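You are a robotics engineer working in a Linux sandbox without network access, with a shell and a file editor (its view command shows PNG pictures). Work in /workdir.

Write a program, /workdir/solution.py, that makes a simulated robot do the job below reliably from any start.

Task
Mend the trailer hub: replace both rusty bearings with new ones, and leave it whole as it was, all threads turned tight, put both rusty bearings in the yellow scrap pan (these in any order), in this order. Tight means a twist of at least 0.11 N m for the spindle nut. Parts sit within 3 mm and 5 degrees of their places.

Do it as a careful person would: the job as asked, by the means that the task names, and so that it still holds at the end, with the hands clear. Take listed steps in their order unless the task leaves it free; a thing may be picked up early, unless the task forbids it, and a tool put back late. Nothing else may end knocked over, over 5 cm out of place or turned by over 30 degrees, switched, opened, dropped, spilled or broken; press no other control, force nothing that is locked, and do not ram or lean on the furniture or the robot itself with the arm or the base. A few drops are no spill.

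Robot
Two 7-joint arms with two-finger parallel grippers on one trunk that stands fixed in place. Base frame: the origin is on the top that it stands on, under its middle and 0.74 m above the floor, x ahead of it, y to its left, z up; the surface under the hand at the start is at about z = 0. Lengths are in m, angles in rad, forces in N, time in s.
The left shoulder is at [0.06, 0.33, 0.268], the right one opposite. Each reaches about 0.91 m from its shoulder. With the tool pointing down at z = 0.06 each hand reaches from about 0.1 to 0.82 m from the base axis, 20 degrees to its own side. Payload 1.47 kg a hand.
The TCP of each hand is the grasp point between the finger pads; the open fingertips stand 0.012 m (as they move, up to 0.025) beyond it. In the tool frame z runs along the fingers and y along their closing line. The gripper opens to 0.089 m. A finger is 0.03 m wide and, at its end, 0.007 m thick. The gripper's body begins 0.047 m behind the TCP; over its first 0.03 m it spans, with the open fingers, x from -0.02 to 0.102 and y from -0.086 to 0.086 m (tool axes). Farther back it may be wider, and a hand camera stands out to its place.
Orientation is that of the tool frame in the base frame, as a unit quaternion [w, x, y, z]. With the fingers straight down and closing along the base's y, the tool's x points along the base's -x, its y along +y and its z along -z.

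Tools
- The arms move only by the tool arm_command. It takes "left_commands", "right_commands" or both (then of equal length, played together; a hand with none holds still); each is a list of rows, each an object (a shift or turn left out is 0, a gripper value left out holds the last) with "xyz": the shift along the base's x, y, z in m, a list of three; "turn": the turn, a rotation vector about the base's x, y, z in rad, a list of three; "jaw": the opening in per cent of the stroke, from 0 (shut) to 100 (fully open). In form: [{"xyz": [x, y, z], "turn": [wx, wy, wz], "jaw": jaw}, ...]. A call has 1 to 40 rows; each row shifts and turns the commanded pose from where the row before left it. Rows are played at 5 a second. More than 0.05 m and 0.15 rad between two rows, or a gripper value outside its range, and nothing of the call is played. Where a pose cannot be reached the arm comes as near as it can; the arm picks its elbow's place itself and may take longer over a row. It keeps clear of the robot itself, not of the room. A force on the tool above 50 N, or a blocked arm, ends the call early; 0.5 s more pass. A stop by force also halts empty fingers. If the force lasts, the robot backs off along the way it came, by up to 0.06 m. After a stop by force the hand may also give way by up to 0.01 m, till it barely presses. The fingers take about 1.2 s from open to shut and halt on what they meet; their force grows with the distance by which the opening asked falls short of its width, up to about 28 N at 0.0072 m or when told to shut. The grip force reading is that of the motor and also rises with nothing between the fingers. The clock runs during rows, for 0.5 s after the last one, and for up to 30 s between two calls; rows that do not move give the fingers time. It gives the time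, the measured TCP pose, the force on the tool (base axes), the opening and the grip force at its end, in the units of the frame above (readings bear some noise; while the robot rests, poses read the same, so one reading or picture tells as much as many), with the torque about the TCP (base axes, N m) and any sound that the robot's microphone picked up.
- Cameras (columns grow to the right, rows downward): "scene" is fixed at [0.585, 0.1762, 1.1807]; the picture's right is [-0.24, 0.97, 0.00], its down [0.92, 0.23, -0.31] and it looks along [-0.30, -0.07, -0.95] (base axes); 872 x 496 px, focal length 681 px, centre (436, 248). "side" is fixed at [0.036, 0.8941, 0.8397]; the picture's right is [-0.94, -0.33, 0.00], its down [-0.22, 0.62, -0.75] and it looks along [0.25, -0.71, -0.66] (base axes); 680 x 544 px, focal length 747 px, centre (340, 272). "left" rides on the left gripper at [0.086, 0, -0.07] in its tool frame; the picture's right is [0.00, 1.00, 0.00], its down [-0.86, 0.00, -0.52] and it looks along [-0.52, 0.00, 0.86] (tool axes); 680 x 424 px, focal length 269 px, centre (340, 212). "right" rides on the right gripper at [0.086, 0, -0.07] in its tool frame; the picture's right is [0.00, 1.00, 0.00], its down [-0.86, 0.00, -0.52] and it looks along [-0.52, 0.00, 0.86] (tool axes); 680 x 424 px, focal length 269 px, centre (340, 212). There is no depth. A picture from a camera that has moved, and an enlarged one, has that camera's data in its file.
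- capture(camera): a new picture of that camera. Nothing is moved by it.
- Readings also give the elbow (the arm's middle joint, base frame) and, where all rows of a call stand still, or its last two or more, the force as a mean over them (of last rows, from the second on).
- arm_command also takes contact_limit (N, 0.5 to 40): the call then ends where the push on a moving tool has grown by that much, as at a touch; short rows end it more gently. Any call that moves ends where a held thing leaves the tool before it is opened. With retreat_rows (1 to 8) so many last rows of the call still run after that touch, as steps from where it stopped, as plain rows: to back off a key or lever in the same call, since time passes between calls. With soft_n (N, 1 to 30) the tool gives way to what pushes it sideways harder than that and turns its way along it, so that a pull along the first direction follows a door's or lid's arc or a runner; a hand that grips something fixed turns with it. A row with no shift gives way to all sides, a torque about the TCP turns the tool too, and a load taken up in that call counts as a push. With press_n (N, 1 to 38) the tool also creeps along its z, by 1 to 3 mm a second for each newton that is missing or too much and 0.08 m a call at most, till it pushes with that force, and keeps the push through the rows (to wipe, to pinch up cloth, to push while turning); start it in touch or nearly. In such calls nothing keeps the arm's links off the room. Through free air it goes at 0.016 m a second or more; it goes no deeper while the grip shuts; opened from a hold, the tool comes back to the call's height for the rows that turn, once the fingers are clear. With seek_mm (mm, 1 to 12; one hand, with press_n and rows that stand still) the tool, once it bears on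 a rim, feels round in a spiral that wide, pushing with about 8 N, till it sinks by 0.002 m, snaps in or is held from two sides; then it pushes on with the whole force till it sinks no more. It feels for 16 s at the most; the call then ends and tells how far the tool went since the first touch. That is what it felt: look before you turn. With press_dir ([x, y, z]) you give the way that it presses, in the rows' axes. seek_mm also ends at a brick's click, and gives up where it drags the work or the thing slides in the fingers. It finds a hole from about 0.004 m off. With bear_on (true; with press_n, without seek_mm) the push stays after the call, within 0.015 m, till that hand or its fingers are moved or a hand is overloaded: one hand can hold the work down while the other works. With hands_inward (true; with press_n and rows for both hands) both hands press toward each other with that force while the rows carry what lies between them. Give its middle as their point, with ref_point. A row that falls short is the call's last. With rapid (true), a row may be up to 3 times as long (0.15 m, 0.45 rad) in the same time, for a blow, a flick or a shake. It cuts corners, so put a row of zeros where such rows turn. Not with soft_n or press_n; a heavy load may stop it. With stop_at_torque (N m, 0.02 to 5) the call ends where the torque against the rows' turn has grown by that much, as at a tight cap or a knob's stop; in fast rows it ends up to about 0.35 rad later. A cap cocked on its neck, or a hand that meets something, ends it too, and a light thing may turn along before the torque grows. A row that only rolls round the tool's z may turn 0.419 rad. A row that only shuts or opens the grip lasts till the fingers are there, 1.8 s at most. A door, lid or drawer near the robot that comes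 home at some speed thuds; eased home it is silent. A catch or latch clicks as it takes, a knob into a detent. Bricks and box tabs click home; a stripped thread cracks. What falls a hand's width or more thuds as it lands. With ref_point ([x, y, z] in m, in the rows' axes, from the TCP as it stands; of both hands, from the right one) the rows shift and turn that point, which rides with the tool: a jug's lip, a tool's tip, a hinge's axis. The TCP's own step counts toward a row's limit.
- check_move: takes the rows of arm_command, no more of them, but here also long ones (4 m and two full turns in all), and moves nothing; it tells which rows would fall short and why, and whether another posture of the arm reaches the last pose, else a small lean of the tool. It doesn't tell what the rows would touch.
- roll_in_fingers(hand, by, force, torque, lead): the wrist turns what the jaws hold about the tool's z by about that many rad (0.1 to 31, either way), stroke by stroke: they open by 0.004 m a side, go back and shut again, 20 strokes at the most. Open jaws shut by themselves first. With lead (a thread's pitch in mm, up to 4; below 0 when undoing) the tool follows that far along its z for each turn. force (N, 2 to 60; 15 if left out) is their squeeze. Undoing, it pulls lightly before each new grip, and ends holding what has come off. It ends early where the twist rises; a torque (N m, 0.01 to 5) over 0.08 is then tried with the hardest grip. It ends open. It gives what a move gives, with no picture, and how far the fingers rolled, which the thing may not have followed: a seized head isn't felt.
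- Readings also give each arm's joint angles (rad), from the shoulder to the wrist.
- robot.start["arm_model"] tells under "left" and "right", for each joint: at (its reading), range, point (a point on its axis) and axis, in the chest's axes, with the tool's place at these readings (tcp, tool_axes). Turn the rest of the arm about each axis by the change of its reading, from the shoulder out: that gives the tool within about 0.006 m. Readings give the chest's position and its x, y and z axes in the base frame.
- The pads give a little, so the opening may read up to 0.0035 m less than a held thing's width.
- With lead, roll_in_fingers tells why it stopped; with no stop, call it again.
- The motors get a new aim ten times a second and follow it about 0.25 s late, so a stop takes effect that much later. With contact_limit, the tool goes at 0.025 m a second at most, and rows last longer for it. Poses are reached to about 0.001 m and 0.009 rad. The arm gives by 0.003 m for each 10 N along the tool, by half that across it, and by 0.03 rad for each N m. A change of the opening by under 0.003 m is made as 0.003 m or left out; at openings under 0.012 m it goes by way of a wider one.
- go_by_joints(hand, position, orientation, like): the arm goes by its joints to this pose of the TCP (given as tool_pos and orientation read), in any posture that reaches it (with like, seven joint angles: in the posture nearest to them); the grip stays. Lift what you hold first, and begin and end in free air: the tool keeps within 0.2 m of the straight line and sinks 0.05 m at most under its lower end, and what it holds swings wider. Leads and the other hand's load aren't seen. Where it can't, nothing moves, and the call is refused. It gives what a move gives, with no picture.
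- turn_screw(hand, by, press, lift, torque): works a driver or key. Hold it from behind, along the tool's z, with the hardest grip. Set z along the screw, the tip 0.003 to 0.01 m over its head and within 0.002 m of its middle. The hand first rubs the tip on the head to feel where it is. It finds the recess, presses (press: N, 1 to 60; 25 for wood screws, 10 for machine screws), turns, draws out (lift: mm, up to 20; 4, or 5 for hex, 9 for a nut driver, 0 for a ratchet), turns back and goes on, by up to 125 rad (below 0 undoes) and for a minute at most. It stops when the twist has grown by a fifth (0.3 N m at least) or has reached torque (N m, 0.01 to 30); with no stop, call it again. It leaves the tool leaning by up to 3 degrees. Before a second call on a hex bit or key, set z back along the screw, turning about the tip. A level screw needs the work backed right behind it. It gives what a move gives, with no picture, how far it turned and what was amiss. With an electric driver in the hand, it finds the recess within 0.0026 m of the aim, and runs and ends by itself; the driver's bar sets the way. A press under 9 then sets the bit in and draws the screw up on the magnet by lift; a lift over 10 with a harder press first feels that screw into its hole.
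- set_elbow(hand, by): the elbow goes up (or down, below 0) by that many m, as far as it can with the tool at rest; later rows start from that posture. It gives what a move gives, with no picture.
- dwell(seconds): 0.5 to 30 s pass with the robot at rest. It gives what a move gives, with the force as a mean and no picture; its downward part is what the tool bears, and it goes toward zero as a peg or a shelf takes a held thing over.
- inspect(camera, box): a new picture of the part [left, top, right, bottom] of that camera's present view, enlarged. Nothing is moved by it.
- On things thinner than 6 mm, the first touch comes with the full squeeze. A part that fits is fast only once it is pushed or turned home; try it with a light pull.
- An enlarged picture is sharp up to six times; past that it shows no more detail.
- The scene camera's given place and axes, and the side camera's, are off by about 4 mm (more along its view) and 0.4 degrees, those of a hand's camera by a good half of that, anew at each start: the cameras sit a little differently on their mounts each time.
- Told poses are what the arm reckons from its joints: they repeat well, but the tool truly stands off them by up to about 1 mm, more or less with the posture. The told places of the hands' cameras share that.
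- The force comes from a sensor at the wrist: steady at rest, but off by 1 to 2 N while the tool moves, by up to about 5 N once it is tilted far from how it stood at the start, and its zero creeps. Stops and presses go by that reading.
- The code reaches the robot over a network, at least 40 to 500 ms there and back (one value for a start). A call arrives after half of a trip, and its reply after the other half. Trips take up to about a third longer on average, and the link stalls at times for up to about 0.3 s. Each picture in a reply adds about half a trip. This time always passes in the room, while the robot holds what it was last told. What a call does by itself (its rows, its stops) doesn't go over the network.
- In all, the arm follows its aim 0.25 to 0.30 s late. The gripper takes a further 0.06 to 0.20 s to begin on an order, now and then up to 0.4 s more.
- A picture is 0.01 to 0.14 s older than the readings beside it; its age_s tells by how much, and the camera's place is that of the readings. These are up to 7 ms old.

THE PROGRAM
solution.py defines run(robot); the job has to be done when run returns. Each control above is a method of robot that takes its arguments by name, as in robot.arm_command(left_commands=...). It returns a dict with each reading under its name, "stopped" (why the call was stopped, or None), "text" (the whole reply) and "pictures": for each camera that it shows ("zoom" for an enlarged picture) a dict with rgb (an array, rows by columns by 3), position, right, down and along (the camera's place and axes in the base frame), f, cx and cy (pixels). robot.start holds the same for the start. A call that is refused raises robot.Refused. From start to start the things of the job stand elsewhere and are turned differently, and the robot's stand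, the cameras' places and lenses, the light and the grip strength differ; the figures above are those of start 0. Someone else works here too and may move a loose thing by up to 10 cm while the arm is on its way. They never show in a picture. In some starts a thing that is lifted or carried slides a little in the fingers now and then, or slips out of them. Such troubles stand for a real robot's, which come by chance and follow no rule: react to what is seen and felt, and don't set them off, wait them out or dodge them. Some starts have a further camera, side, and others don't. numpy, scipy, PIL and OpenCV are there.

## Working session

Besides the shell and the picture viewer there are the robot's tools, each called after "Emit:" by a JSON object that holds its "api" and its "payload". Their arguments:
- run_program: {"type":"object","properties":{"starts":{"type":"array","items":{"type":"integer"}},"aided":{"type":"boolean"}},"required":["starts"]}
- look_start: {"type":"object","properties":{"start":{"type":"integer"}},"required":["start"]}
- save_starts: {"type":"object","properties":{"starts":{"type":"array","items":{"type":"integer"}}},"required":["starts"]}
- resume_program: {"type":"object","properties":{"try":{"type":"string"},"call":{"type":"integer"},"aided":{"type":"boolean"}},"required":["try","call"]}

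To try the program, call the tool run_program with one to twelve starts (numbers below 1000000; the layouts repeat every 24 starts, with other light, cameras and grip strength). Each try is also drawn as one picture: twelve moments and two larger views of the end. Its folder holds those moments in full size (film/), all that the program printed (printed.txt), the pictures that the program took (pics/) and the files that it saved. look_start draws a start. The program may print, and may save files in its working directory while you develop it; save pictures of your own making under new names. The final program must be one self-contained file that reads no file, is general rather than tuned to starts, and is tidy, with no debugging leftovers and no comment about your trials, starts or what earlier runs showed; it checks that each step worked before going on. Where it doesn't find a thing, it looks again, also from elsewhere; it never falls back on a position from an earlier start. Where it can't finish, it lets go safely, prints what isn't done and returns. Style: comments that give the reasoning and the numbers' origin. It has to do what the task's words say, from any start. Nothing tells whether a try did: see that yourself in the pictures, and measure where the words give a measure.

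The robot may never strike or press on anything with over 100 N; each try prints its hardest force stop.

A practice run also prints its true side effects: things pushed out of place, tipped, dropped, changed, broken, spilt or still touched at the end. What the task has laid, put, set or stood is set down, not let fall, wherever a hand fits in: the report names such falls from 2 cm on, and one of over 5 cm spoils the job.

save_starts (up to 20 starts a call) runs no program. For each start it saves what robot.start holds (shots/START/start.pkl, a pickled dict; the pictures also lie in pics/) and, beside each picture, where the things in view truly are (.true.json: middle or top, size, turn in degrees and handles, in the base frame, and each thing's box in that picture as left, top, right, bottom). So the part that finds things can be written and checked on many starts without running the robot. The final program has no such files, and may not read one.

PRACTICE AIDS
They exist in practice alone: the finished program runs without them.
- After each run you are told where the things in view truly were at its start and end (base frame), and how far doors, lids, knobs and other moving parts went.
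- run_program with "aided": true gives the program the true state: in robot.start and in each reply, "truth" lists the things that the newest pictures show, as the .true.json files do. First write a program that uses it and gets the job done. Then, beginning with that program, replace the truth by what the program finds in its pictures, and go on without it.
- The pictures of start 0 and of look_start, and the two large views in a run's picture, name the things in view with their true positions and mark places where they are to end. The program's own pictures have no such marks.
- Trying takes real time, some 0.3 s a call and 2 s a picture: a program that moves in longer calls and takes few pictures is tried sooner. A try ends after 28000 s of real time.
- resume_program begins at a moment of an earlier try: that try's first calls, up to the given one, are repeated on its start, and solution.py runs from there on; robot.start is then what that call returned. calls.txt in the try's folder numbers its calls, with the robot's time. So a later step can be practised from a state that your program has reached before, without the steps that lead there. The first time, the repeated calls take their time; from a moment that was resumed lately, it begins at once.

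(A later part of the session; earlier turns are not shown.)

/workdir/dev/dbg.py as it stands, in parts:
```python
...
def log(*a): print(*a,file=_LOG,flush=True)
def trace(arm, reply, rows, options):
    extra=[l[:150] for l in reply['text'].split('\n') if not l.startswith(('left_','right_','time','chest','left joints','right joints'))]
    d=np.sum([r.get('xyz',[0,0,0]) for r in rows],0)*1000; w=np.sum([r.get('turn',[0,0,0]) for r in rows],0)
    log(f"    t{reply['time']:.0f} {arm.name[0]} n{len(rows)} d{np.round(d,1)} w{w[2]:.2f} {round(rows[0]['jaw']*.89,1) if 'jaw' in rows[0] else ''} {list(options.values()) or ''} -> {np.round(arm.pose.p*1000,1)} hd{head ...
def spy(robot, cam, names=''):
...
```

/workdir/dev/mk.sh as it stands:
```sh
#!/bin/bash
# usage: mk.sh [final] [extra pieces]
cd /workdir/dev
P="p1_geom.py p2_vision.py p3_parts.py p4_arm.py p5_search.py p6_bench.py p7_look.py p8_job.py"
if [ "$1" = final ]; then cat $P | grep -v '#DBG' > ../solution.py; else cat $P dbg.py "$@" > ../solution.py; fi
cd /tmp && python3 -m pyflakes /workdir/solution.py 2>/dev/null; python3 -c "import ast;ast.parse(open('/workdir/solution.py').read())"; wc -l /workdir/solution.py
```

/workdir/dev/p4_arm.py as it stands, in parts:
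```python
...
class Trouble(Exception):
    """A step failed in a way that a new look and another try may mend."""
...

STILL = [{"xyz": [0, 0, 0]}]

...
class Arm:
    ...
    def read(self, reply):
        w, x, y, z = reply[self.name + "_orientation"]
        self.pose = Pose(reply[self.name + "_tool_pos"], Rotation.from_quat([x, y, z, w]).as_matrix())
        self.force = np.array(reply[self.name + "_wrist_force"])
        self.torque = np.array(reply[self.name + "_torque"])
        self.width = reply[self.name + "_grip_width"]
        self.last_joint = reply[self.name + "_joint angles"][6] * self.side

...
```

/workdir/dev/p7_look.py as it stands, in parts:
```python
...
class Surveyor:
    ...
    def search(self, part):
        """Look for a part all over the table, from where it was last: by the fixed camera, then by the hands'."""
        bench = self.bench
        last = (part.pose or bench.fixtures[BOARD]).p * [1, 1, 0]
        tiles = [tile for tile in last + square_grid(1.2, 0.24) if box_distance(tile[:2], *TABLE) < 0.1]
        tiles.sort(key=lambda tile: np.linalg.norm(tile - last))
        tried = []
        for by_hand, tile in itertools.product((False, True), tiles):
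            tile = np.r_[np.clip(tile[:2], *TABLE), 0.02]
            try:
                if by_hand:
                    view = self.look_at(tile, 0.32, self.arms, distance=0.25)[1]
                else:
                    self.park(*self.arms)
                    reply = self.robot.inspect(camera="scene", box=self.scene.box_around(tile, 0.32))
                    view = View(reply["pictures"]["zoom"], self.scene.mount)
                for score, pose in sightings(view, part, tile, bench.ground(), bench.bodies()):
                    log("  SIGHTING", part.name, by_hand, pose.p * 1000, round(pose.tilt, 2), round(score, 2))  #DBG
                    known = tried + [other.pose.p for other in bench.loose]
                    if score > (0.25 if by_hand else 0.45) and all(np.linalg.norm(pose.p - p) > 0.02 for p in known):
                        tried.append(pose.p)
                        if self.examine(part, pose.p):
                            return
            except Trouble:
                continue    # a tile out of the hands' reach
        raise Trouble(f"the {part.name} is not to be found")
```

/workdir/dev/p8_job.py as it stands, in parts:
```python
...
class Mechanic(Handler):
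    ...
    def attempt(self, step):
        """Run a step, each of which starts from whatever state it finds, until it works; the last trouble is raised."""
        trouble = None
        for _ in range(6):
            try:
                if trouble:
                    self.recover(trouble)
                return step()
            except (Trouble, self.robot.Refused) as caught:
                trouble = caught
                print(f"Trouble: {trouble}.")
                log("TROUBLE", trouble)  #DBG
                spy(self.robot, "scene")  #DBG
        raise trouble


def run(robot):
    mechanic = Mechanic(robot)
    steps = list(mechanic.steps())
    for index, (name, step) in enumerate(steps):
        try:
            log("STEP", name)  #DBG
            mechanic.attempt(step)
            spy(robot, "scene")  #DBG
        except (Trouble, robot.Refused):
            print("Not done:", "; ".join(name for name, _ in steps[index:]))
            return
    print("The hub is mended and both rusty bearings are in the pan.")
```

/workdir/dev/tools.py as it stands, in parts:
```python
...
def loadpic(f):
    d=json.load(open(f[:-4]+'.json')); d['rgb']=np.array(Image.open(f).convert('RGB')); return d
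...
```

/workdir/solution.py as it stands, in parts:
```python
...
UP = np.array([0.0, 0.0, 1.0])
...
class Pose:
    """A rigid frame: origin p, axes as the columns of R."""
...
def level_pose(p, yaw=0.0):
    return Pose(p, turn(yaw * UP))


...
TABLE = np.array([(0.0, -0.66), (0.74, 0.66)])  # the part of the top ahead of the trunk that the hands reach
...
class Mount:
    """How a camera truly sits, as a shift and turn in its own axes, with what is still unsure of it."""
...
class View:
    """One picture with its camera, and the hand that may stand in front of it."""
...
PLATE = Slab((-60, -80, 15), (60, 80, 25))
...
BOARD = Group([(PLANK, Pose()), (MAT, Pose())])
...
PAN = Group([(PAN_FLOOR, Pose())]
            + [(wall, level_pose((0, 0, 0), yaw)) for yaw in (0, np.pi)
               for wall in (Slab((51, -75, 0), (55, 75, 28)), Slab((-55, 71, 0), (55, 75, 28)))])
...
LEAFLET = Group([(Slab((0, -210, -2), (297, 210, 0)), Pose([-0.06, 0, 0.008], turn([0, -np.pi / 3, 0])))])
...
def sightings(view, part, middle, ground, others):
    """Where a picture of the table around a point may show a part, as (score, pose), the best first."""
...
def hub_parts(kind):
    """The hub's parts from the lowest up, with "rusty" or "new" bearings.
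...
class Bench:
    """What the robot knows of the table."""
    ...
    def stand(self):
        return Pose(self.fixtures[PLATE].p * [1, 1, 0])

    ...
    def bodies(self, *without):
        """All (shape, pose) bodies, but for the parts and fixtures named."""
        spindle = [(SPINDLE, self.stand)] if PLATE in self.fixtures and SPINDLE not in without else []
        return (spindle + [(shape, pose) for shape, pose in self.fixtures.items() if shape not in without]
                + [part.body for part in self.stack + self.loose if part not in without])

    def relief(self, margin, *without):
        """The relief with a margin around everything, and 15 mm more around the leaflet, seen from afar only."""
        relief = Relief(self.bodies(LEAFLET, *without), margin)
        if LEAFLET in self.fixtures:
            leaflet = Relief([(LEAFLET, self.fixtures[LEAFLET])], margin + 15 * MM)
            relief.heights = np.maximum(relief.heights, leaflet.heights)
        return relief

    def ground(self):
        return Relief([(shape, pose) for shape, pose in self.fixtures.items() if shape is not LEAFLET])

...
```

Emit:
{"api": "run_program", "payload": {"starts": [26], "aided": true}}

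```text
start 26: the program ran to its end; ended at 3895 s after 1457 calls; force stops 0; side effects: none; picture: runs/025_start26/film.png
truly, at the start (base frame, m): new blue bearing middle [0.328, -0.108, 0.026], turned -158.0 degrees; new blue bearing middle [0.208, -0.092, 0.026], turned 151.0 degrees; hub body middle [0.24, 0.25, 0.1], turned -90.0 degrees; dust cap middle [0.24, 0.25, 0.144], turned -90.0 degrees; yellow scrap pan inside top [0.54, -0.27, 0.004], turned -90.0 degrees; axle stand middle [0.24, 0.25, 0.085], turned -90.0 degrees; hub leaflet middle [0.544, 0.214, 0.133], turned -85.0 degrees; hub board middle [0.28, 0.0, 0.009], turned -90.0 degrees; yellow scrap pan middle [0.54, -0.27, 0.014], turned -90.0 degrees
truly, at the end (base frame, m): new blue bearing middle [0.328, -0.108, 0.026], turned -158.0 degrees; new blue bearing middle [0.208, -0.092, 0.026], turned 151.0 degrees; hub body middle [0.24, 0.25, 0.1], turned -90.0 degrees; dust cap middle [0.24, 0.25, 0.144], turned -90.0 degrees; yellow scrap pan inside top [0.54, -0.27, 0.004], turned -90.0 degrees; hub leaflet middle [0.544, 0.214, 0.133], turned -85.0 degrees
truly, parts that move: charger switch turns from 0 (shut) to 50 (open) degrees: -0 at the start, -0 to -0 on the way, -0 at the end
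Trouble: the new inner bearing is not to be found.
Trouble: the new inner bearing is not to be found.
Trouble: the new inner bearing is not to be found.
Trouble: the new inner bearing is not to be found.
Trouble: the new inner bearing is not to be found.
Trouble: the new inner bearing is not to be found.
Not done: finding the new inner bearing; finding the new outer bearing; taking the dust cap off; taking the spindle nut off; taking the washer off; taking the rusty outer bearing off; taking the hub body off; taking the spacer off; taking the rusty inner bearing off; fitting the new inner bearing; fitting the spacer; fitting the hub body; fitting the new outer bearing; fitting the washer; fitting the spindle nut; fitting the dust cap; putting the rusty inner bearing in the pan; putting the rusty outer bearing in the pan; drawing the hands back
```

```bash
cd /workdir && grep -v "^    t" runs/025_start26/trace.txt | cut -c1-220 | head -70
```

```text
STEP finding the hub, the board and the pan
FIXTURE PLATE [ 0.242  0.253 -0.   ] 0.006
FIXTURE BOARD [ 0.282 -0.001  0.   ] 0.001
FIXTURE PAN [ 0.543 -0.271  0.   ] -0.004
FIXTURE LEAFLET [ 0.51   0.219 -0.   ] 0.078
CALIBRATED right [280.541  -1.308   0.018] 0.004 [ 0.418  1.521  2.408  0.168 -1.576 -1.028] 0.7455890774726868
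CALIBRATED left [238.799 249.494  -0.063] -0.001 [ 1.952  1.787 -4.07  -0.026  6.276  2.966] 0.5869042277336121
      TRUTH new blue bearing (0.328, -0.108, 0.026) -158.0 0
      TRUTH new blue bearing (0.208, -0.092, 0.026) 151.0 0
      TRUTH hub body (0.24, 0.25, 0.1) -90.0 0
      TRUTH dust cap (0.24, 0.25, 0.144) -90.0 0
      TRUTH yellow scrap pan inside (0.54, -0.27, 0.004) -90.0 None
      TRUTH axle stand (0.24, 0.25, 0.085) -90.0 0
      TRUTH hub leaflet (0.544, 0.214, 0.133) -85.0 0
      TRUTH hub board (0.28, 0.0, 0.009) -90.0 0
STEP finding the new inner bearing
  SIGHTING new inner bearing False [460.368  17.812  15.738] 0.66 0.11
  SIGHTING new inner bearing False [460.851 -10.717  20.551] 1.35 0.1
  SIGHTING new inner bearing False [454.134  16.295  21.307] 0.81 0.09
  SIGHTING new inner bearing False [460.852 -10.715  20.553] 1.79 0.09
  SIGHTING new inner bearing False [460.475  14.911  19.315] 0.78 0.09
  SIGHTING new inner bearing False [453.38  -45.935  20.73 ] 1.62 0.02
  SIGHTING new inner bearing False [421.099 126.224  20.481] 1.57 0.0
  SIGHTING new inner bearing False [ 135.676 -116.255   20.486] 1.41 -0.01
  SIGHTING new inner bearing False [626.399  31.987  21.778] 1.23 0.37
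  SIGHTING new inner bearing False [475.761   4.507  25.703] 1.4 0.14
  SIGHTING new inner bearing False [460.588  18.29   15.929] 0.58 0.13
  SIGHTING new inner bearing False [469.879  12.841  21.582] 0.91 0.13
  SIGHTING new inner bearing False [611.998 -11.676  21.973] 1.24 0.13
  SIGHTING new inner bearing False [461.449  18.756  15.622] 0.63 0.13
  SIGHTING new inner bearing False [620.053  30.918  22.176] 0.72 0.11
  SIGHTING new inner bearing False [616.06   11.234  20.55 ] 1.53 0.1
  SIGHTING new inner bearing False [41.537 19.706 19.204] 1.74 0.31
  SIGHTING new inner bearing False [34.476 14.715 18.512] 1.28 0.09
  SIGHTING new inner bearing False [32.883 14.289 19.505] 1.15 0.09
  SIGHTING new inner bearing False [30.721 -1.87  20.569] 0.82 0.09
  SIGHTING new inner bearing False [  3.351 -20.443  19.655] 0.75 0.07
  SIGHTING new inner bearing False [  1.667 -11.546  20.614] 1.31 0.03
  SIGHTING new inner bearing False [ 26.817 -22.302  22.318] 1.26 0.01
  SIGHTING new inner bearing False [  0.137 -11.693  21.029] 1.36 -0.06
  SIGHTING new inner bearing False [ 182.586 -334.603   37.969] 1.18 0.12
  SIGHTING new inner bearing False [ 177.865 -326.99    33.676] 0.71 0.09
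  SIGHTING new inner bearing False [ 111.739 -265.599   18.964] 1.67 0.09
  SIGHTING new inner bearing False [ 111.74  -265.594   18.965] 1.47 0.09
  SIGHTING new inner bearing False [ 129.582 -252.371   20.675] 1.61 0.03
  SIGHTING new inner bearing False [ 148.898 -278.552   19.244] 1.48 -0.01
  SIGHTING new inner bearing False [ 140.6   -107.824   20.685] 1.39 -0.03
  SIGHTING new inner bearing False [ 176.333 -341.884   36.55 ] 1.51 -0.07
  SIGHTING new inner bearing False [100.517 353.386  20.859] 1.5 0.12
  SIGHTING new inner bearing False [109.975 307.486  19.705] 0.9 0.11
  SIGHTING new inner bearing False [182.544 317.8    50.213] 1.42 0.08
  SIGHTING new inner bearing False [183.086 314.407  48.233] 1.28 0.07
  SIGHTING new inner bearing False [109.354 345.711  23.194] 1.12 0.06
  SIGHTING new inner bearing False [177.277 324.762  48.451] 1.66 0.05
  SIGHTING new inner bearing False [185.046 348.359  19.902] 0.93 0.04
  SIGHTING new inner bearing False [423.428 227.137  23.15 ] 1.31 -0.06
  SIGHTING new inner bearing False [ 492.048 -328.043   49.657] 1.52 0.24
  SIGHTING new inner bearing False [ 696.442 -238.606   22.554] 1.19 0.22
  SIGHTING new inner bearing False [ 491.182 -207.972   49.734] 1.59 0.19
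  SIGHTING new inner bearing False [ 491.164 -207.971   49.729] 1.55 0.19
  SIGHTING new inner bearing False [ 696.641 -279.524   22.661] 1.19 0.17
  SIGHTING new inner bearing False [ 685.117 -250.623   20.367] 1.58 0.14
  SIGHTING new inner bearing False [ 685.117 -250.623   20.367] 1.56 0.14
  SIGHTING new inner bearing False [ 494.496 -332.235   25.563] 1.58 0.09
  SIGHTING new inner bearing False [695.82   63.989  22.232] 1.2 0.2
  SIGHTING new inner bearing False [445.818 208.907  26.07 ] 1.38 0.11
  SIGHTING new inner bearing False [447.601 231.899  19.019] 1.19 0.1
  SIGHTING new inner bearing False [438.562 405.703  21.535] 1.25 0.09
  SIGHTING new inner bearing False [430.175 223.201  21.802] 1.21 0.09
  SIGHTING new inner bearing False [442.219 231.992  16.305] 0.54 0.08
```

```bash
cd /workdir && ls -la --time-style=full-iso runs/025_start26 | head -12; stat -c '%y' solution.py; ls runs/025_start26/pics | wc -l; grep -c . runs/025_start26/calls.txt; grep "^    t" runs/025_start26/trace.txt | head -24 | cut -c1-200; grep -c "check" runs/025_start26/trace.txt; grep "check" runs/025_start26/trace.txt | head -5 | cut -c1-330; grep EXAMINED runs/025_start26/trace.txt | head -20
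```

```text
total 2036
drwxr-xr-x  4 agent agent    4096 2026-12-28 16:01:48.480312423 +0000 .
drwxr-xr-x 46 agent agent    4096 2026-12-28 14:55:47.932490286 +0000 ..
-rw-r--r--  1 agent agent   33828 1970-01-01 00:00:00.000000000 +0000 calls.txt
drwxr-xr-x  2 agent agent    4096 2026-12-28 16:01:48.308312430 +0000 film
-rw-r--r--  1 agent agent 1588222 1970-01-01 00:00:00.000000000 +0000 film.png
drwxr-xr-x  2 agent agent   36864 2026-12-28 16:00:41.535197766 +0000 pics
-rw-r--r--  1 agent agent     856 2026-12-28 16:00:41.560315428 +0000 printed.txt
-rw-r--r--  1 agent agent   83622 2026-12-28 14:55:47.940343266 +0000 solution.py
-rw-r--r--  1 agent agent  312667 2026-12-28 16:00:37.728315600 +0000 trace.txt
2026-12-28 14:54:57.449049417 +0000
1054
1457
    t7 l n32 d[104.2 368.   -5.2] w3.14   -> [420.9 599.6 399.6] hd-3.14 F[-0.2 -0.1 -0.2] T0.0 w88.8 j7 -0.59 el0.56 
    t14 r n32 d[  38.5 -511.6   19.1] w-3.14   -> [ 419.4 -598.7  399.4] hd-3.14 F[ 0.   0.  -0.2] T0.0 w88.8 j7 -0.61 el0.56 
    t20 l n25 d[ -20.9 -379.6   20.4] w0.00   -> [400.7 219.  419.4] hd-3.14 F[-0.1 -0.1 -0.1] T0.0 w88.8 j7 0.37 el0.54 
    t26 l n25 d[ 19.3 381.  -19.4] w-0.00   -> [421.  599.4 399.5] hd3.14 F[ 0.  -0.1 -0.4] T0.0 w88.8 j7 -0.59 el0.56 
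    t31 r n24 d[-19.4 378.7  20.6] w-0.00   -> [ 400.1 -220.9  420.2] hd3.14 F[-0.1 -0.2 -0.4] T0.01 w88.8 j7 0.28 el0.54 
    t46 r n24 d[-118.5   82.1 -323.2] w-0.78   -> [ 281.  -137.3   96.8] hd2.36 F[-0.2 -0.3 -0.2] T0.0 w88.8 j7 1.20 el0.55 
    t51 r n18 d[ 0.6 -1.5  0.2] w1.50   -> [ 281.2 -138.5   96.7] hd-2.44 F[ 0.  -0.1 -0.2] T0.0 w88.8 j7 -0.15 el0.56 
    t55 r n18 d[ 0.4 -0.3  0.3] w1.51   -> [ 281.5 -139.    96.7] hd-0.93 F[-0.2 -0.2 -0.2] T-0.01 w88.8 j7 -1.53 el0.56 
    t64 r n34 d[ 138.5 -461.   303.3] w-2.21   -> [ 420.6 -600.5  401.3] hd-3.14 F[-0.2 -0.4 -0.1] T-0.01 w88.8 j7 -0.63 el0.56 
    t70 l n27 d[-179.5 -346.5 -184.5] w-1.90   -> [240.6 253.7 214.6] hd1.24 F[-0.2  0.  -0.1] T0.0 w88.8 j7 -1.27 el0.45 
    t74 l n18 d[ 0.9 -0.8  0.4] w1.50   -> [241.5 252.5 214.4] hd2.74 F[-0.3 -0.2 -0.2] T0.0 w88.8 j7 -0.10 el0.46 
    t78 l n18 d[0.  0.4 0.6] w1.50   -> [241.5 252.2 214.6] hd-2.05 F[-0.1  0.  -0.1] T0.0 w88.8 j7 1.07 el0.43 
    t87 l n27 d[178.5 347.8 185.4] w-1.09   -> [420.5 599.8 399.9] hd-3.13 F[ 0.1 -0.1  0. ] T0.0 w88.8 j7 -0.62 el0.56 
    t144 l n37 d[-140.  -601.1 -129.9] w-1.06   -> [279.2  -2.  268.8] hd2.09 F[-0.1  0.1 -0.3] T-0.01 w88.8 j7 -0.20 el0.56 
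    t151 l n18 d[241.3   0.7   1.2] w0.53   -> [521.5   0.2 269.7] hd2.62 F[-0.1 -0.1 -0.6] T-0.01 w88.8 j7 0.19 el0.53 
    t158 l n16 d[ -69.2   -1.5 -173.9] w1.02   -> [452.3  -0.9  95.8] hd-2.62 F[-0.3  0.  -0.6] T-0.03 w88.8 j7 1.87 el0.53 
    t166 l n32 d[6.5 3.4 2.7] w-2.95   -> [457.5   1.4  98.7] hd0.52 F[-0.3 -0.2 -0.5] T-0.01 w88.8 j7 -1.34 el0.53 
    t180 l n28 d[158.7  43.8 213.4] w1.93   -> [616.5  44.9 311.2] hd2.62 F[0.1 0.  0. ] T0.01 w88.8 j7 0.01 el0.54 
    t189 l n34 d[-576.   -46.2  -41.2] w-1.53   -> [ 38.9  -1.9 270.9] hd1.05 F[-0.3  0.1 -0.3] T-0.01 w88.8 j7 -0.85 el0.52 
    t195 l n18 d[ 193.  -155.1  -20.6] w1.02   -> [ 230.8 -156.1  250.2] hd2.09 F[-0.2  0.2 -0.1] T0.01 w88.8 j7 0.03 el0.56 
    t203 l n25 d[ 49.7 394.8  19.8] w0.51   -> [281.4 238.  269.8] hd2.62 F[-0.1  0.1 -0.4] T-0.01 w88.8 j7 -0.32 el0.49 
    t212 l n26 d[138.6 362.  130.2] w0.53   -> [419.6 598.5 399.7] hd-3.14 F[ 0.1 -0.2 -0.4] T-0.01 w88.8 j7 -0.62 el0.56 
    t218 r n25 d[  99.9  359.2 -131.3] w-0.01   -> [ 520.5 -239.4  269. ] hd3.14 F[-0.3 -0.2  0. ] T0.0 w88.8 j7 0.20 el0.56 
    t226 r n17 d[-139.5  -84.4 -151.8] w0.01   -> [ 381.5 -324.1  117.3] hd3.14 F[-0.1 -0.3  0.1] T-0.01 w88.8 j7 0.03 el0.56 
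86
   check left [ 0.041 -0.001  0.27 ] 1.57 0.0 left hand would fall short: row 30 (row 30: the arm would meet the robot's body; short by 0.006 m and 0.017 rad; no clear posture reaches the last pose from here; it does with the tool turned by [-0.192, 0.192, 0.0] rad about the base axes)
   check left [ 0.041 -0.241  0.27 ] 1.57 0.0 left hand would fall short: row 28, 29, 30, 31, 32, 33, 34 (row 28: the arm would meet the other arm; short by 0.007 m and 0.0 rad; no clear posture reaches the last pose from here)
   check left [ 0.041 -0.241  0.27 ] 1.05 0.0 left hand would fall short: row 26, 27, 28, 29, 30, 31, 32, 33, 34 (row 26: the arm would meet the other arm; short by 0.009 m and 0.0 rad; no clear posture reaches the last pose from here)
   check left [ 0.041 -0.241  0.27 ] 2.09 0.0 left hand would fall short: row 27, 28, 29, 30, 31, 32, 33, 34 (row 27: the arm would meet the other arm; short by 0.016 m and 0.017 rad; no clear posture reaches the last pose from here)
   check left [ 0.041 -0.241  0.27 ] 2.62 0.0 left hand would fall short: row 27, 28, 29, 30, 31, 32, 33, 34 (row 27: the arm would meet the other arm; short by 0.019 m and 0.035 rad; no clear posture reaches the last pose from here)
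EXAMINED new inner bearing [479.277  14.291  22.095] [481.632  23.194   8.009] tilt 0.849 score 0.18 rust 0.0
EXAMINED new inner bearing [ 380.98  -323.823   37.229] [ 377.736 -318.345   -1.771] tilt 1.314 score 0.11 rust 0.0
EXAMINED new inner bearing [ 738.031 -392.757   18.794] [ 757.059 -372.779   33.879] tilt 1.093 score 0.01 rust 0.05
EXAMINED new inner bearing [202.068 647.718  16.549] [181.764 644.944  28.844] tilt 1.204 score 0.1 rust 0.0
EXAMINED new inner bearing [172.5   640.512  21.812] [159.695 639.316  27.229] tilt 1.246 score 0.1 rust 0.0
EXAMINED new inner bearing [  53.616 -629.988   20.924] [  61.726 -637.506   21.127] tilt 1.568 score 0.01 rust 0.0
EXAMINED new inner bearing [  65.959 -660.898   18.616] [  83.163 -656.257   17.896] tilt 0.896 score 0.01 rust 0.0
EXAMINED new inner bearing [ 52.985 655.361  20.814] [ 35.282 664.905  26.357] tilt 0.984 score 0.02 rust 0.0
EXAMINED new inner bearing [ 23.307 629.67   20.502] [ 13.63  638.253  -1.723] tilt 1.079 score 0.03 rust 0.0
EXAMINED new inner bearing [ 348.927 -634.915   20.242] [ 348.383 -655.687   24.364] tilt 1.515 score 0.01 rust 0.0
EXAMINED new inner bearing [ 603.526 -640.162   20.192] [ 618.23  -618.85     0.491] tilt 0.693 score 0.04 rust 0.0
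EXAMINED new inner bearing [349.995 628.06   20.581] [333.464 648.622  16.811] tilt 1.465 score 0.01 rust 0.0
EXAMINED new inner bearing [ 738.42  -494.687   19.212] [ 733.105 -493.668   19.154] tilt 1.287 score 0.02 rust 0.5
EXAMINED new inner bearing [ 719.309 -580.683   17.389] [ 711.86  -587.398   -9.445] tilt 1.237 score 0.06 rust 0.0
EXAMINED new inner bearing [63.766  6.813 16.002] [32.833 14.933 31.326] tilt 0.82 score 0.04 rust 0.0
EXAMINED new inner bearing [ 380.932 -324.144   37.192] [ 378.26  -315.725   -1.666] tilt 1.341 score 0.15 rust 0.0
EXAMINED new inner bearing [ 572.832 -390.729   21.345] [ 574.039 -367.592   33.762] tilt 0.416 score -0.0 rust 0.0
EXAMINED new inner bearing [ 570.322 -628.48    21.609] [ 591.477 -611.199   38.711] tilt 1.151 score 0.0 rust 0.0
EXAMINED new inner bearing [ 707.686 -581.418   21.736] [ 711.536 -585.887   -4.979] tilt 1.127 score 0.05 rust 0.0
EXAMINED new inner bearing [ 585.256 -330.067   25.679] [ 575.745 -324.679   10.364] tilt 0.576 score 0.03 rust 0.0
```

```bash
cd /workdir && for d in runs/023_start24 runs/023_start35 runs/024_start29 runs/024_start47 runs/021_start2 runs/018_start2; do echo $d $(stat -c '%y' $d/solution.py $d/printed.txt $d/film.png | cut -c12-19) $(wc -l < $d/calls.txt) $(tail -1 $d/calls.txt | cut -c1-60); done
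python3 - <<'E'
import re
s=open('/workdir/dev/p7_look.py').read()
s=s.replace("sightings(view, part, tile, bench.ground(), bench.bodies()):","sightings(view, part, tile, bench.ground(), bench.bodies(BOARD, PLATE, PAN)):")
s=s.replace('''                    log("  SIGHTING", part.name''','''                    if score > 0.25: log("  SIGHTING", part.name''')
s=s.replace('raise Trouble(f"the {part.name} is not to be found")','raise Stuck(f"the {part.name} is not to be found")')
s=s.replace("tile = np.r_[np.clip(tile[:2], *TABLE), 0.02]","tile = np.r_[np.clip(tile[:2], TABLE[0] + 0.12, TABLE[1] - 0.12), 0.02]")
open('/workdir/dev/p7_look.py','w').write(s)
s=open('/workdir/dev/p4_arm.py').read()
s=s.replace('''STILL = [''','''class Stuck(Exception):
    """There is nothing left to try."""


STILL = [''')
open('/workdir/dev/p4_arm.py','w').write(s)
s=open('/workdir/dev/p8_job.py').read()
s=s.replace("        raise trouble\n","        raise Stuck(trouble)\n").replace("except (Trouble, robot.Refused):\n","except Stuck as reason:\n            print(f\"Giving up: {reason}.\")\n")
s=s.replace("for _ in range(6):\n            try:","for _ in range(TRIES):\n            try:")
open('/workdir/dev/p8_job.py','w').write(s)
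s=open('/workdir/dev/dbg.py').read()
s=s.replace("def trace(arm, reply, rows, options):\n","TRIES=3; _T0=_time.time()\ndef trace(arm, reply, rows, options):\n    if reply['time']>2200: raise Stuck('time')\n")
s=s.replace("""t{reply['time']:.0f} ""","""t{reply['time']:.0f}/{_time.time()-_T0:.0f} """)
open('/workdir/dev/dbg.py','w').write(s)
E
dev/mk.sh
cat > /tmp/t13.py <<'E'
import os; os.chdir('/workdir')
for f in ('p1_geom','p2_vision','p3_parts','p4_arm','p5_search','p6_bench','tools'): exec(open(f'dev/{f}.py').read())
import time
b=Bench(); b.fixtures={PLATE:Pose([.239,.2495,0]),BOARD:Pose([.2805,-.0013,0]),PAN:Pose([.543,-.271,0]),LEAFLET:level_pose([.51,.219,0],.078)}
b.stack=hub_parts('rusty')
for p in b.stack: p.pose=Pose(b.stand.p+p.seat*UP)
fs=sorted(glob.glob('runs/025_start26/pics/*.png'))[:16]; print(fs)
part=hub_parts('new')[0]
f=[f for f in fs if 'zoom' in f][6]; print(f)
v=View(loadpic(f),Mount(.004,.007)); t=time.time()
for sc,q in sightings(v,part,np.array([.28,0,.02]),b.ground(),b.bodies(BOARD,PLATE,PAN)): print(round(sc,2),q.p,q.tilt)
print(time.time()-t); t=time.time(); b.relief(.015); print(time.time()-t)
E
python3 /tmp/t13.py
```

```text
runs/023_start24 14:14:22 14:15:02 00:00:00 20 20 49.1 s inspect
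runs/023_start35 14:14:04 14:14:42 00:00:00 20 20 45.3 s inspect
runs/024_start29 14:16:13 14:16:13 00:00:00 20 20 50.2 s inspect
runs/024_start47 14:15:57 14:15:57 00:00:00 20 20 49.3 s inspect
runs/021_start2 13:42:20 13:49:19 00:00:00 452 452 939.5 s capture
runs/018_start2 13:04:18 13:17:17 00:00:00 306 306 661.9 s capture
1689 /workdir/solution.py
['runs/025_start26/pics/000_left.png', 'runs/025_start26/pics/000_right.png', 'runs/025_start26/pics/000_scene.png', 'runs/025_start26/pics/000_side.png', 'runs/025_start26/pics/001_left.png', 'runs/025_start26/pics/002_right.png', 'runs/025_start26/pics/009_left.png', 'runs/025_start26/pics/014_right.png', 'runs/025_start26/pics/017_zoom.png', 'runs/025_start26/pics/019_zoom.png', 'runs/025_start26/pics/022_zoom.png', 'runs/025_start26/pics/027_zoom.png', 'runs/025_start26/pics/029_zoom.png', 'runs/025_start26/pics/032_zoom.png', 'runs/025_start26/pics/033_scene.png', 'runs/025_start26/pics/036_zoom.png']
runs/025_start26/pics/036_zoom.png
0.69 [ 0.1976 -0.0879  0.0327] 0.16062044982803134
0.69 [ 0.1976 -0.0879  0.0327] 0.15932935221272854
0.64 [ 0.3169 -0.1037  0.0324] 0.15974833221529738
0.64 [ 0.3168 -0.1037  0.0323] 0.15616448140186018
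0.61 [ 0.1975 -0.0876  0.026 ] 0.014454015508399838
0.57 [ 0.3169 -0.1037  0.0261] 0.015498286399535106
0.31 [0.2101 0.1352 0.037 ] 1.2197139439635287
0.17 [ 0.3157 -0.1238  0.0381] 1.1028812797893082
2.148709297180176
0.06973767280578613
```

Emit:
{"api": "run_program", "payload": {"starts": [26,25,27,28], "aided": true}}

```text
start 26: the program ran to its end; ended at 728 s after 408 calls; force stops 0; side effects: none; picture: runs/026_start26/film.png
truly, at the start (base frame, m): new blue bearing middle [0.328, -0.108, 0.026], turned -158.0 degrees; new blue bearing middle [0.208, -0.092, 0.026], turned 151.0 degrees; hub body middle [0.24, 0.25, 0.1], turned -90.0 degrees; dust cap middle [0.24, 0.25, 0.144], turned -90.0 degrees; yellow scrap pan inside top [0.54, -0.27, 0.004], turned -90.0 degrees; axle stand middle [0.24, 0.25, 0.085], turned -90.0 degrees; hub leaflet middle [0.544, 0.214, 0.133], turned -85.0 degrees; hub board middle [0.28, 0.0, 0.009], turned -90.0 degrees; yellow scrap pan middle [0.54, -0.27, 0.014], turned -90.0 degrees
truly, at the end (base frame, m): new blue bearing middle [0.328, -0.108, 0.026], turned -158.0 degrees; new blue bearing middle [0.24, 0.249, 0.076], turned 120.0 degrees; brass spacer middle [0.24, 0.249, 0.102], turned -104.0 degrees; hub body middle [0.222, -0.281, 0.042], turned -149.0 degrees; thrust washer middle [0.242, -0.003, 0.02], turned -89.0 degrees; spindle nut middle [0.341, 0.019, 0.025], turned -95.0 degrees; dust cap middle [0.281, 0.078, 0.042], turned -90.0 degrees; rusty bearing middle [0.342, -0.199, 0.024], turned -59.0 degrees; rusty bearing middle [0.262, -0.183, 0.024], turned -88.0 degrees; yellow scrap pan inside top [0.54, -0.27, 0.004], turned -90.0 degrees; hub board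 middle [0.28, 0.0, 0.009], turned -90.0 degrees; yellow scrap pan middle [0.54, -0.27, 0.014], turned -90.0 degrees
Trouble: the left hand fell short of its place.
Trouble: the left hand fell short of its place.
Trouble: the left hand fell short of its place.
Giving up: the left hand fell short of its place.
Not done: fitting the hub body; fitting the new outer bearing; fitting the washer; fitting the spindle nut; fitting the dust cap; putting the rusty inner bearing in the pan; putting the rusty outer bearing in the pan; drawing the hands back

start 25: the program ran to its end; ended at 1374 s after 709 calls; force stops 0; side effects: wj dust cap is still touched; picture: runs/026_start25/film.png
truly, at the start (base frame, m): new blue bearing middle [0.254, -0.175, 0.024], turned 45.0 degrees; new blue bearing middle [0.246, -0.062, 0.026], turned 108.0 degrees; hub body middle [0.24, 0.25, 0.1], turned -90.0 degrees; dust cap middle [0.24, 0.25, 0.144], turned -90.0 degrees; yellow scrap pan inside top [0.54, -0.27, 0.004], turned -90.0 degrees; axle stand middle [0.24, 0.25, 0.085], turned -90.0 degrees; hub board middle [0.28, 0.0, 0.009], turned -90.0 degrees; hub leaflet middle [0.532, 0.238, 0.133], turned -82.0 degrees; yellow scrap pan middle [0.54, -0.27, 0.014], turned -90.0 degrees
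truly, at the end (base frame, m): new blue bearing middle [0.241, 0.251, 0.076], turned 15.0 degrees; new blue bearing middle [0.241, 0.251, 0.128], turned 135.0 degrees; hub body middle [0.241, 0.25, 0.1], turned -29.0 degrees; thrust washer middle [0.241, 0.251, 0.14], turned -57.0 degrees; spindle nut middle [0.241, 0.251, 0.151], turned -136.0 degrees; dust cap middle [0.241, 0.251, 0.147], turned -35.0 degrees; rusty bearing middle [0.339, -0.185, 0.024], turned -60.0 degrees; rusty bearing middle [0.218, 0.018, 0.026], turned -87.0 degrees; yellow scrap pan inside top [0.54, -0.27, 0.004], turned -90.0 degrees; axle stand middle [0.241, 0.251, 0.085], turned -90.0 degrees; hub leaflet middle [0.532, 0.238, 0.133], turned -82.0 degrees; hub board middle [0.28, 0.0, 0.009], turned -90.0 degrees
Trouble: the dust cap is not where it was.
Trouble: the dust cap does not go down to its seat.
Trouble: the dust cap does not go down to its seat.
Giving up: the dust cap does not go down to its seat.
Not done: fitting the dust cap; putting the rusty inner bearing in the pan; putting the rusty outer bearing in the pan; drawing the hands back

start 27: the program ran to its end; ended at 1293 s after 701 calls; force stops 0; side effects: wj nut is still touched; picture: runs/026_start27/film.png
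truly, at the start (base frame, m): new blue bearing middle [0.301, -0.25, 0.019], turned 41.0 degrees; new blue bearing middle [0.236, 0.12, 0.026], turned 89.0 degrees; hub body middle [0.24, 0.35, 0.1], turned -90.0 degrees; dust cap middle [0.24, 0.35, 0.144], turned -90.0 degrees; yellow scrap pan inside top [0.54, -0.17, 0.004], turned -90.0 degrees; yellow scrap pan middle [0.54, -0.17, 0.014], turned -90.0 degrees; axle stand middle [0.24, 0.35, 0.085], turned -90.0 degrees; hub leaflet middle [0.519, 0.245, 0.133], turned -93.0 degrees; hub board middle [0.28, 0.1, 0.009], turned -90.0 degrees
truly, at the end (base frame, m): new blue bearing middle [0.241, 0.349, 0.128], turned -120.0 degrees; new blue bearing middle [0.24, 0.349, 0.076], turned 164.0 degrees; hub body middle [0.241, 0.349, 0.1], turned -75.0 degrees; thrust washer middle [0.24, 0.349, 0.14], turned -75.0 degrees; spindle nut middle [0.24, 0.349, 0.151], turned 25.0 degrees; dust cap middle [0.3, 0.179, 0.042], turned -90.0 degrees; rusty bearing middle [0.339, -0.179, 0.024], turned 151.0 degrees; rusty bearing middle [0.339, -0.001, 0.026], turned -120.0 degrees; yellow scrap pan inside top [0.54, -0.17, 0.004], turned -90.0 degrees; axle stand middle [0.24, 0.349, 0.085], turned -90.0 degrees; hub board middle [0.28, 0.1, 0.009], turned -90.0 degrees; hub leaflet middle [0.519, 0.245, 0.133], turned -93.0 degrees; tote end middle [0.15, 0.355, -0.231], turned 0.0 degrees
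Trouble: the right hand fell short of its place.
Trouble: the spindle nut does not come tight.
Trouble: the spindle nut does not go down to its seat.
Trouble: the spindle nut does not go down to its seat.
Giving up: the spindle nut does not go down to its seat.
Not done: fitting the spindle nut; fitting the dust cap; putting the rusty inner bearing in the pan; putting the rusty outer bearing in the pan; drawing the hands back

start 28: the program ran to its end; ended at 935 s after 503 calls; force stops 0; side effects: none; picture: runs/026_start28/film.png
truly, at the start (base frame, m): new blue bearing middle [0.324, -0.109, 0.026], turned 103.0 degrees; new blue bearing middle [0.159, -0.278, 0.018], turned 17.0 degrees; hub body middle [0.24, 0.25, 0.1], turned -90.0 degrees; dust cap middle [0.24, 0.25, 0.144], turned -90.0 degrees; yellow scrap pan inside top [0.54, -0.27, 0.004], turned -90.0 degrees; hub leaflet middle [0.514, 0.078, 0.133], turned -88.0 degrees; axle stand middle [0.24, 0.25, 0.085], turned -90.0 degrees; hub board middle [0.28, 0.0, 0.009], turned -90.0 degrees; yellow scrap pan middle [0.54, -0.27, 0.014], turned -90.0 degrees; charger switch middle [0.88, 0.102, 0.387], turned to -0.0 degrees (shut 0.0, open 50.0)
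truly, at the end (base frame, m): new blue bearing middle [0.239, 0.25, 0.076], turned -136.0 degrees; new blue bearing middle [0.159, -0.278, 0.018], turned 18.0 degrees; brass spacer middle [0.239, 0.25, 0.102], turned -104.0 degrees; hub body middle [0.221, -0.202, 0.042], turned -120.0 degrees; thrust washer middle [0.242, -0.002, 0.02], turned -91.0 degrees; spindle nut middle [0.342, 0.017, 0.025], turned -118.0 degrees; dust cap middle [0.28, 0.077, 0.042], turned -90.0 degrees; rusty bearing middle [0.34, -0.2, 0.024], turned -60.0 degrees; rusty bearing middle [0.24, -0.081, 0.026], turned -91.0 degrees; yellow scrap pan inside top [0.54, -0.27, 0.004], turned -90.0 degrees; axle stand middle [0.239, 0.25, 0.085], turned -90.0 degrees
truly, parts that move: charger switch turns from 0 (shut) to 50 (open) degrees: -0 at the start, -0 to -0 on the way, -0 at the end
Trouble: the spindle nut sticks on the spindle.
Trouble: the left hand fell short of its place.
Trouble: the left hand fell short of its place.
Trouble: the left hand fell short of its place.
Giving up: the left hand fell short of its place.
Not done: fitting the hub body; fitting the new outer bearing; fitting the washer; fitting the spindle nut; fitting the dust cap; putting the rusty inner bearing in the pan; putting the rusty outer bearing in the pan; drawing the hands back
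```

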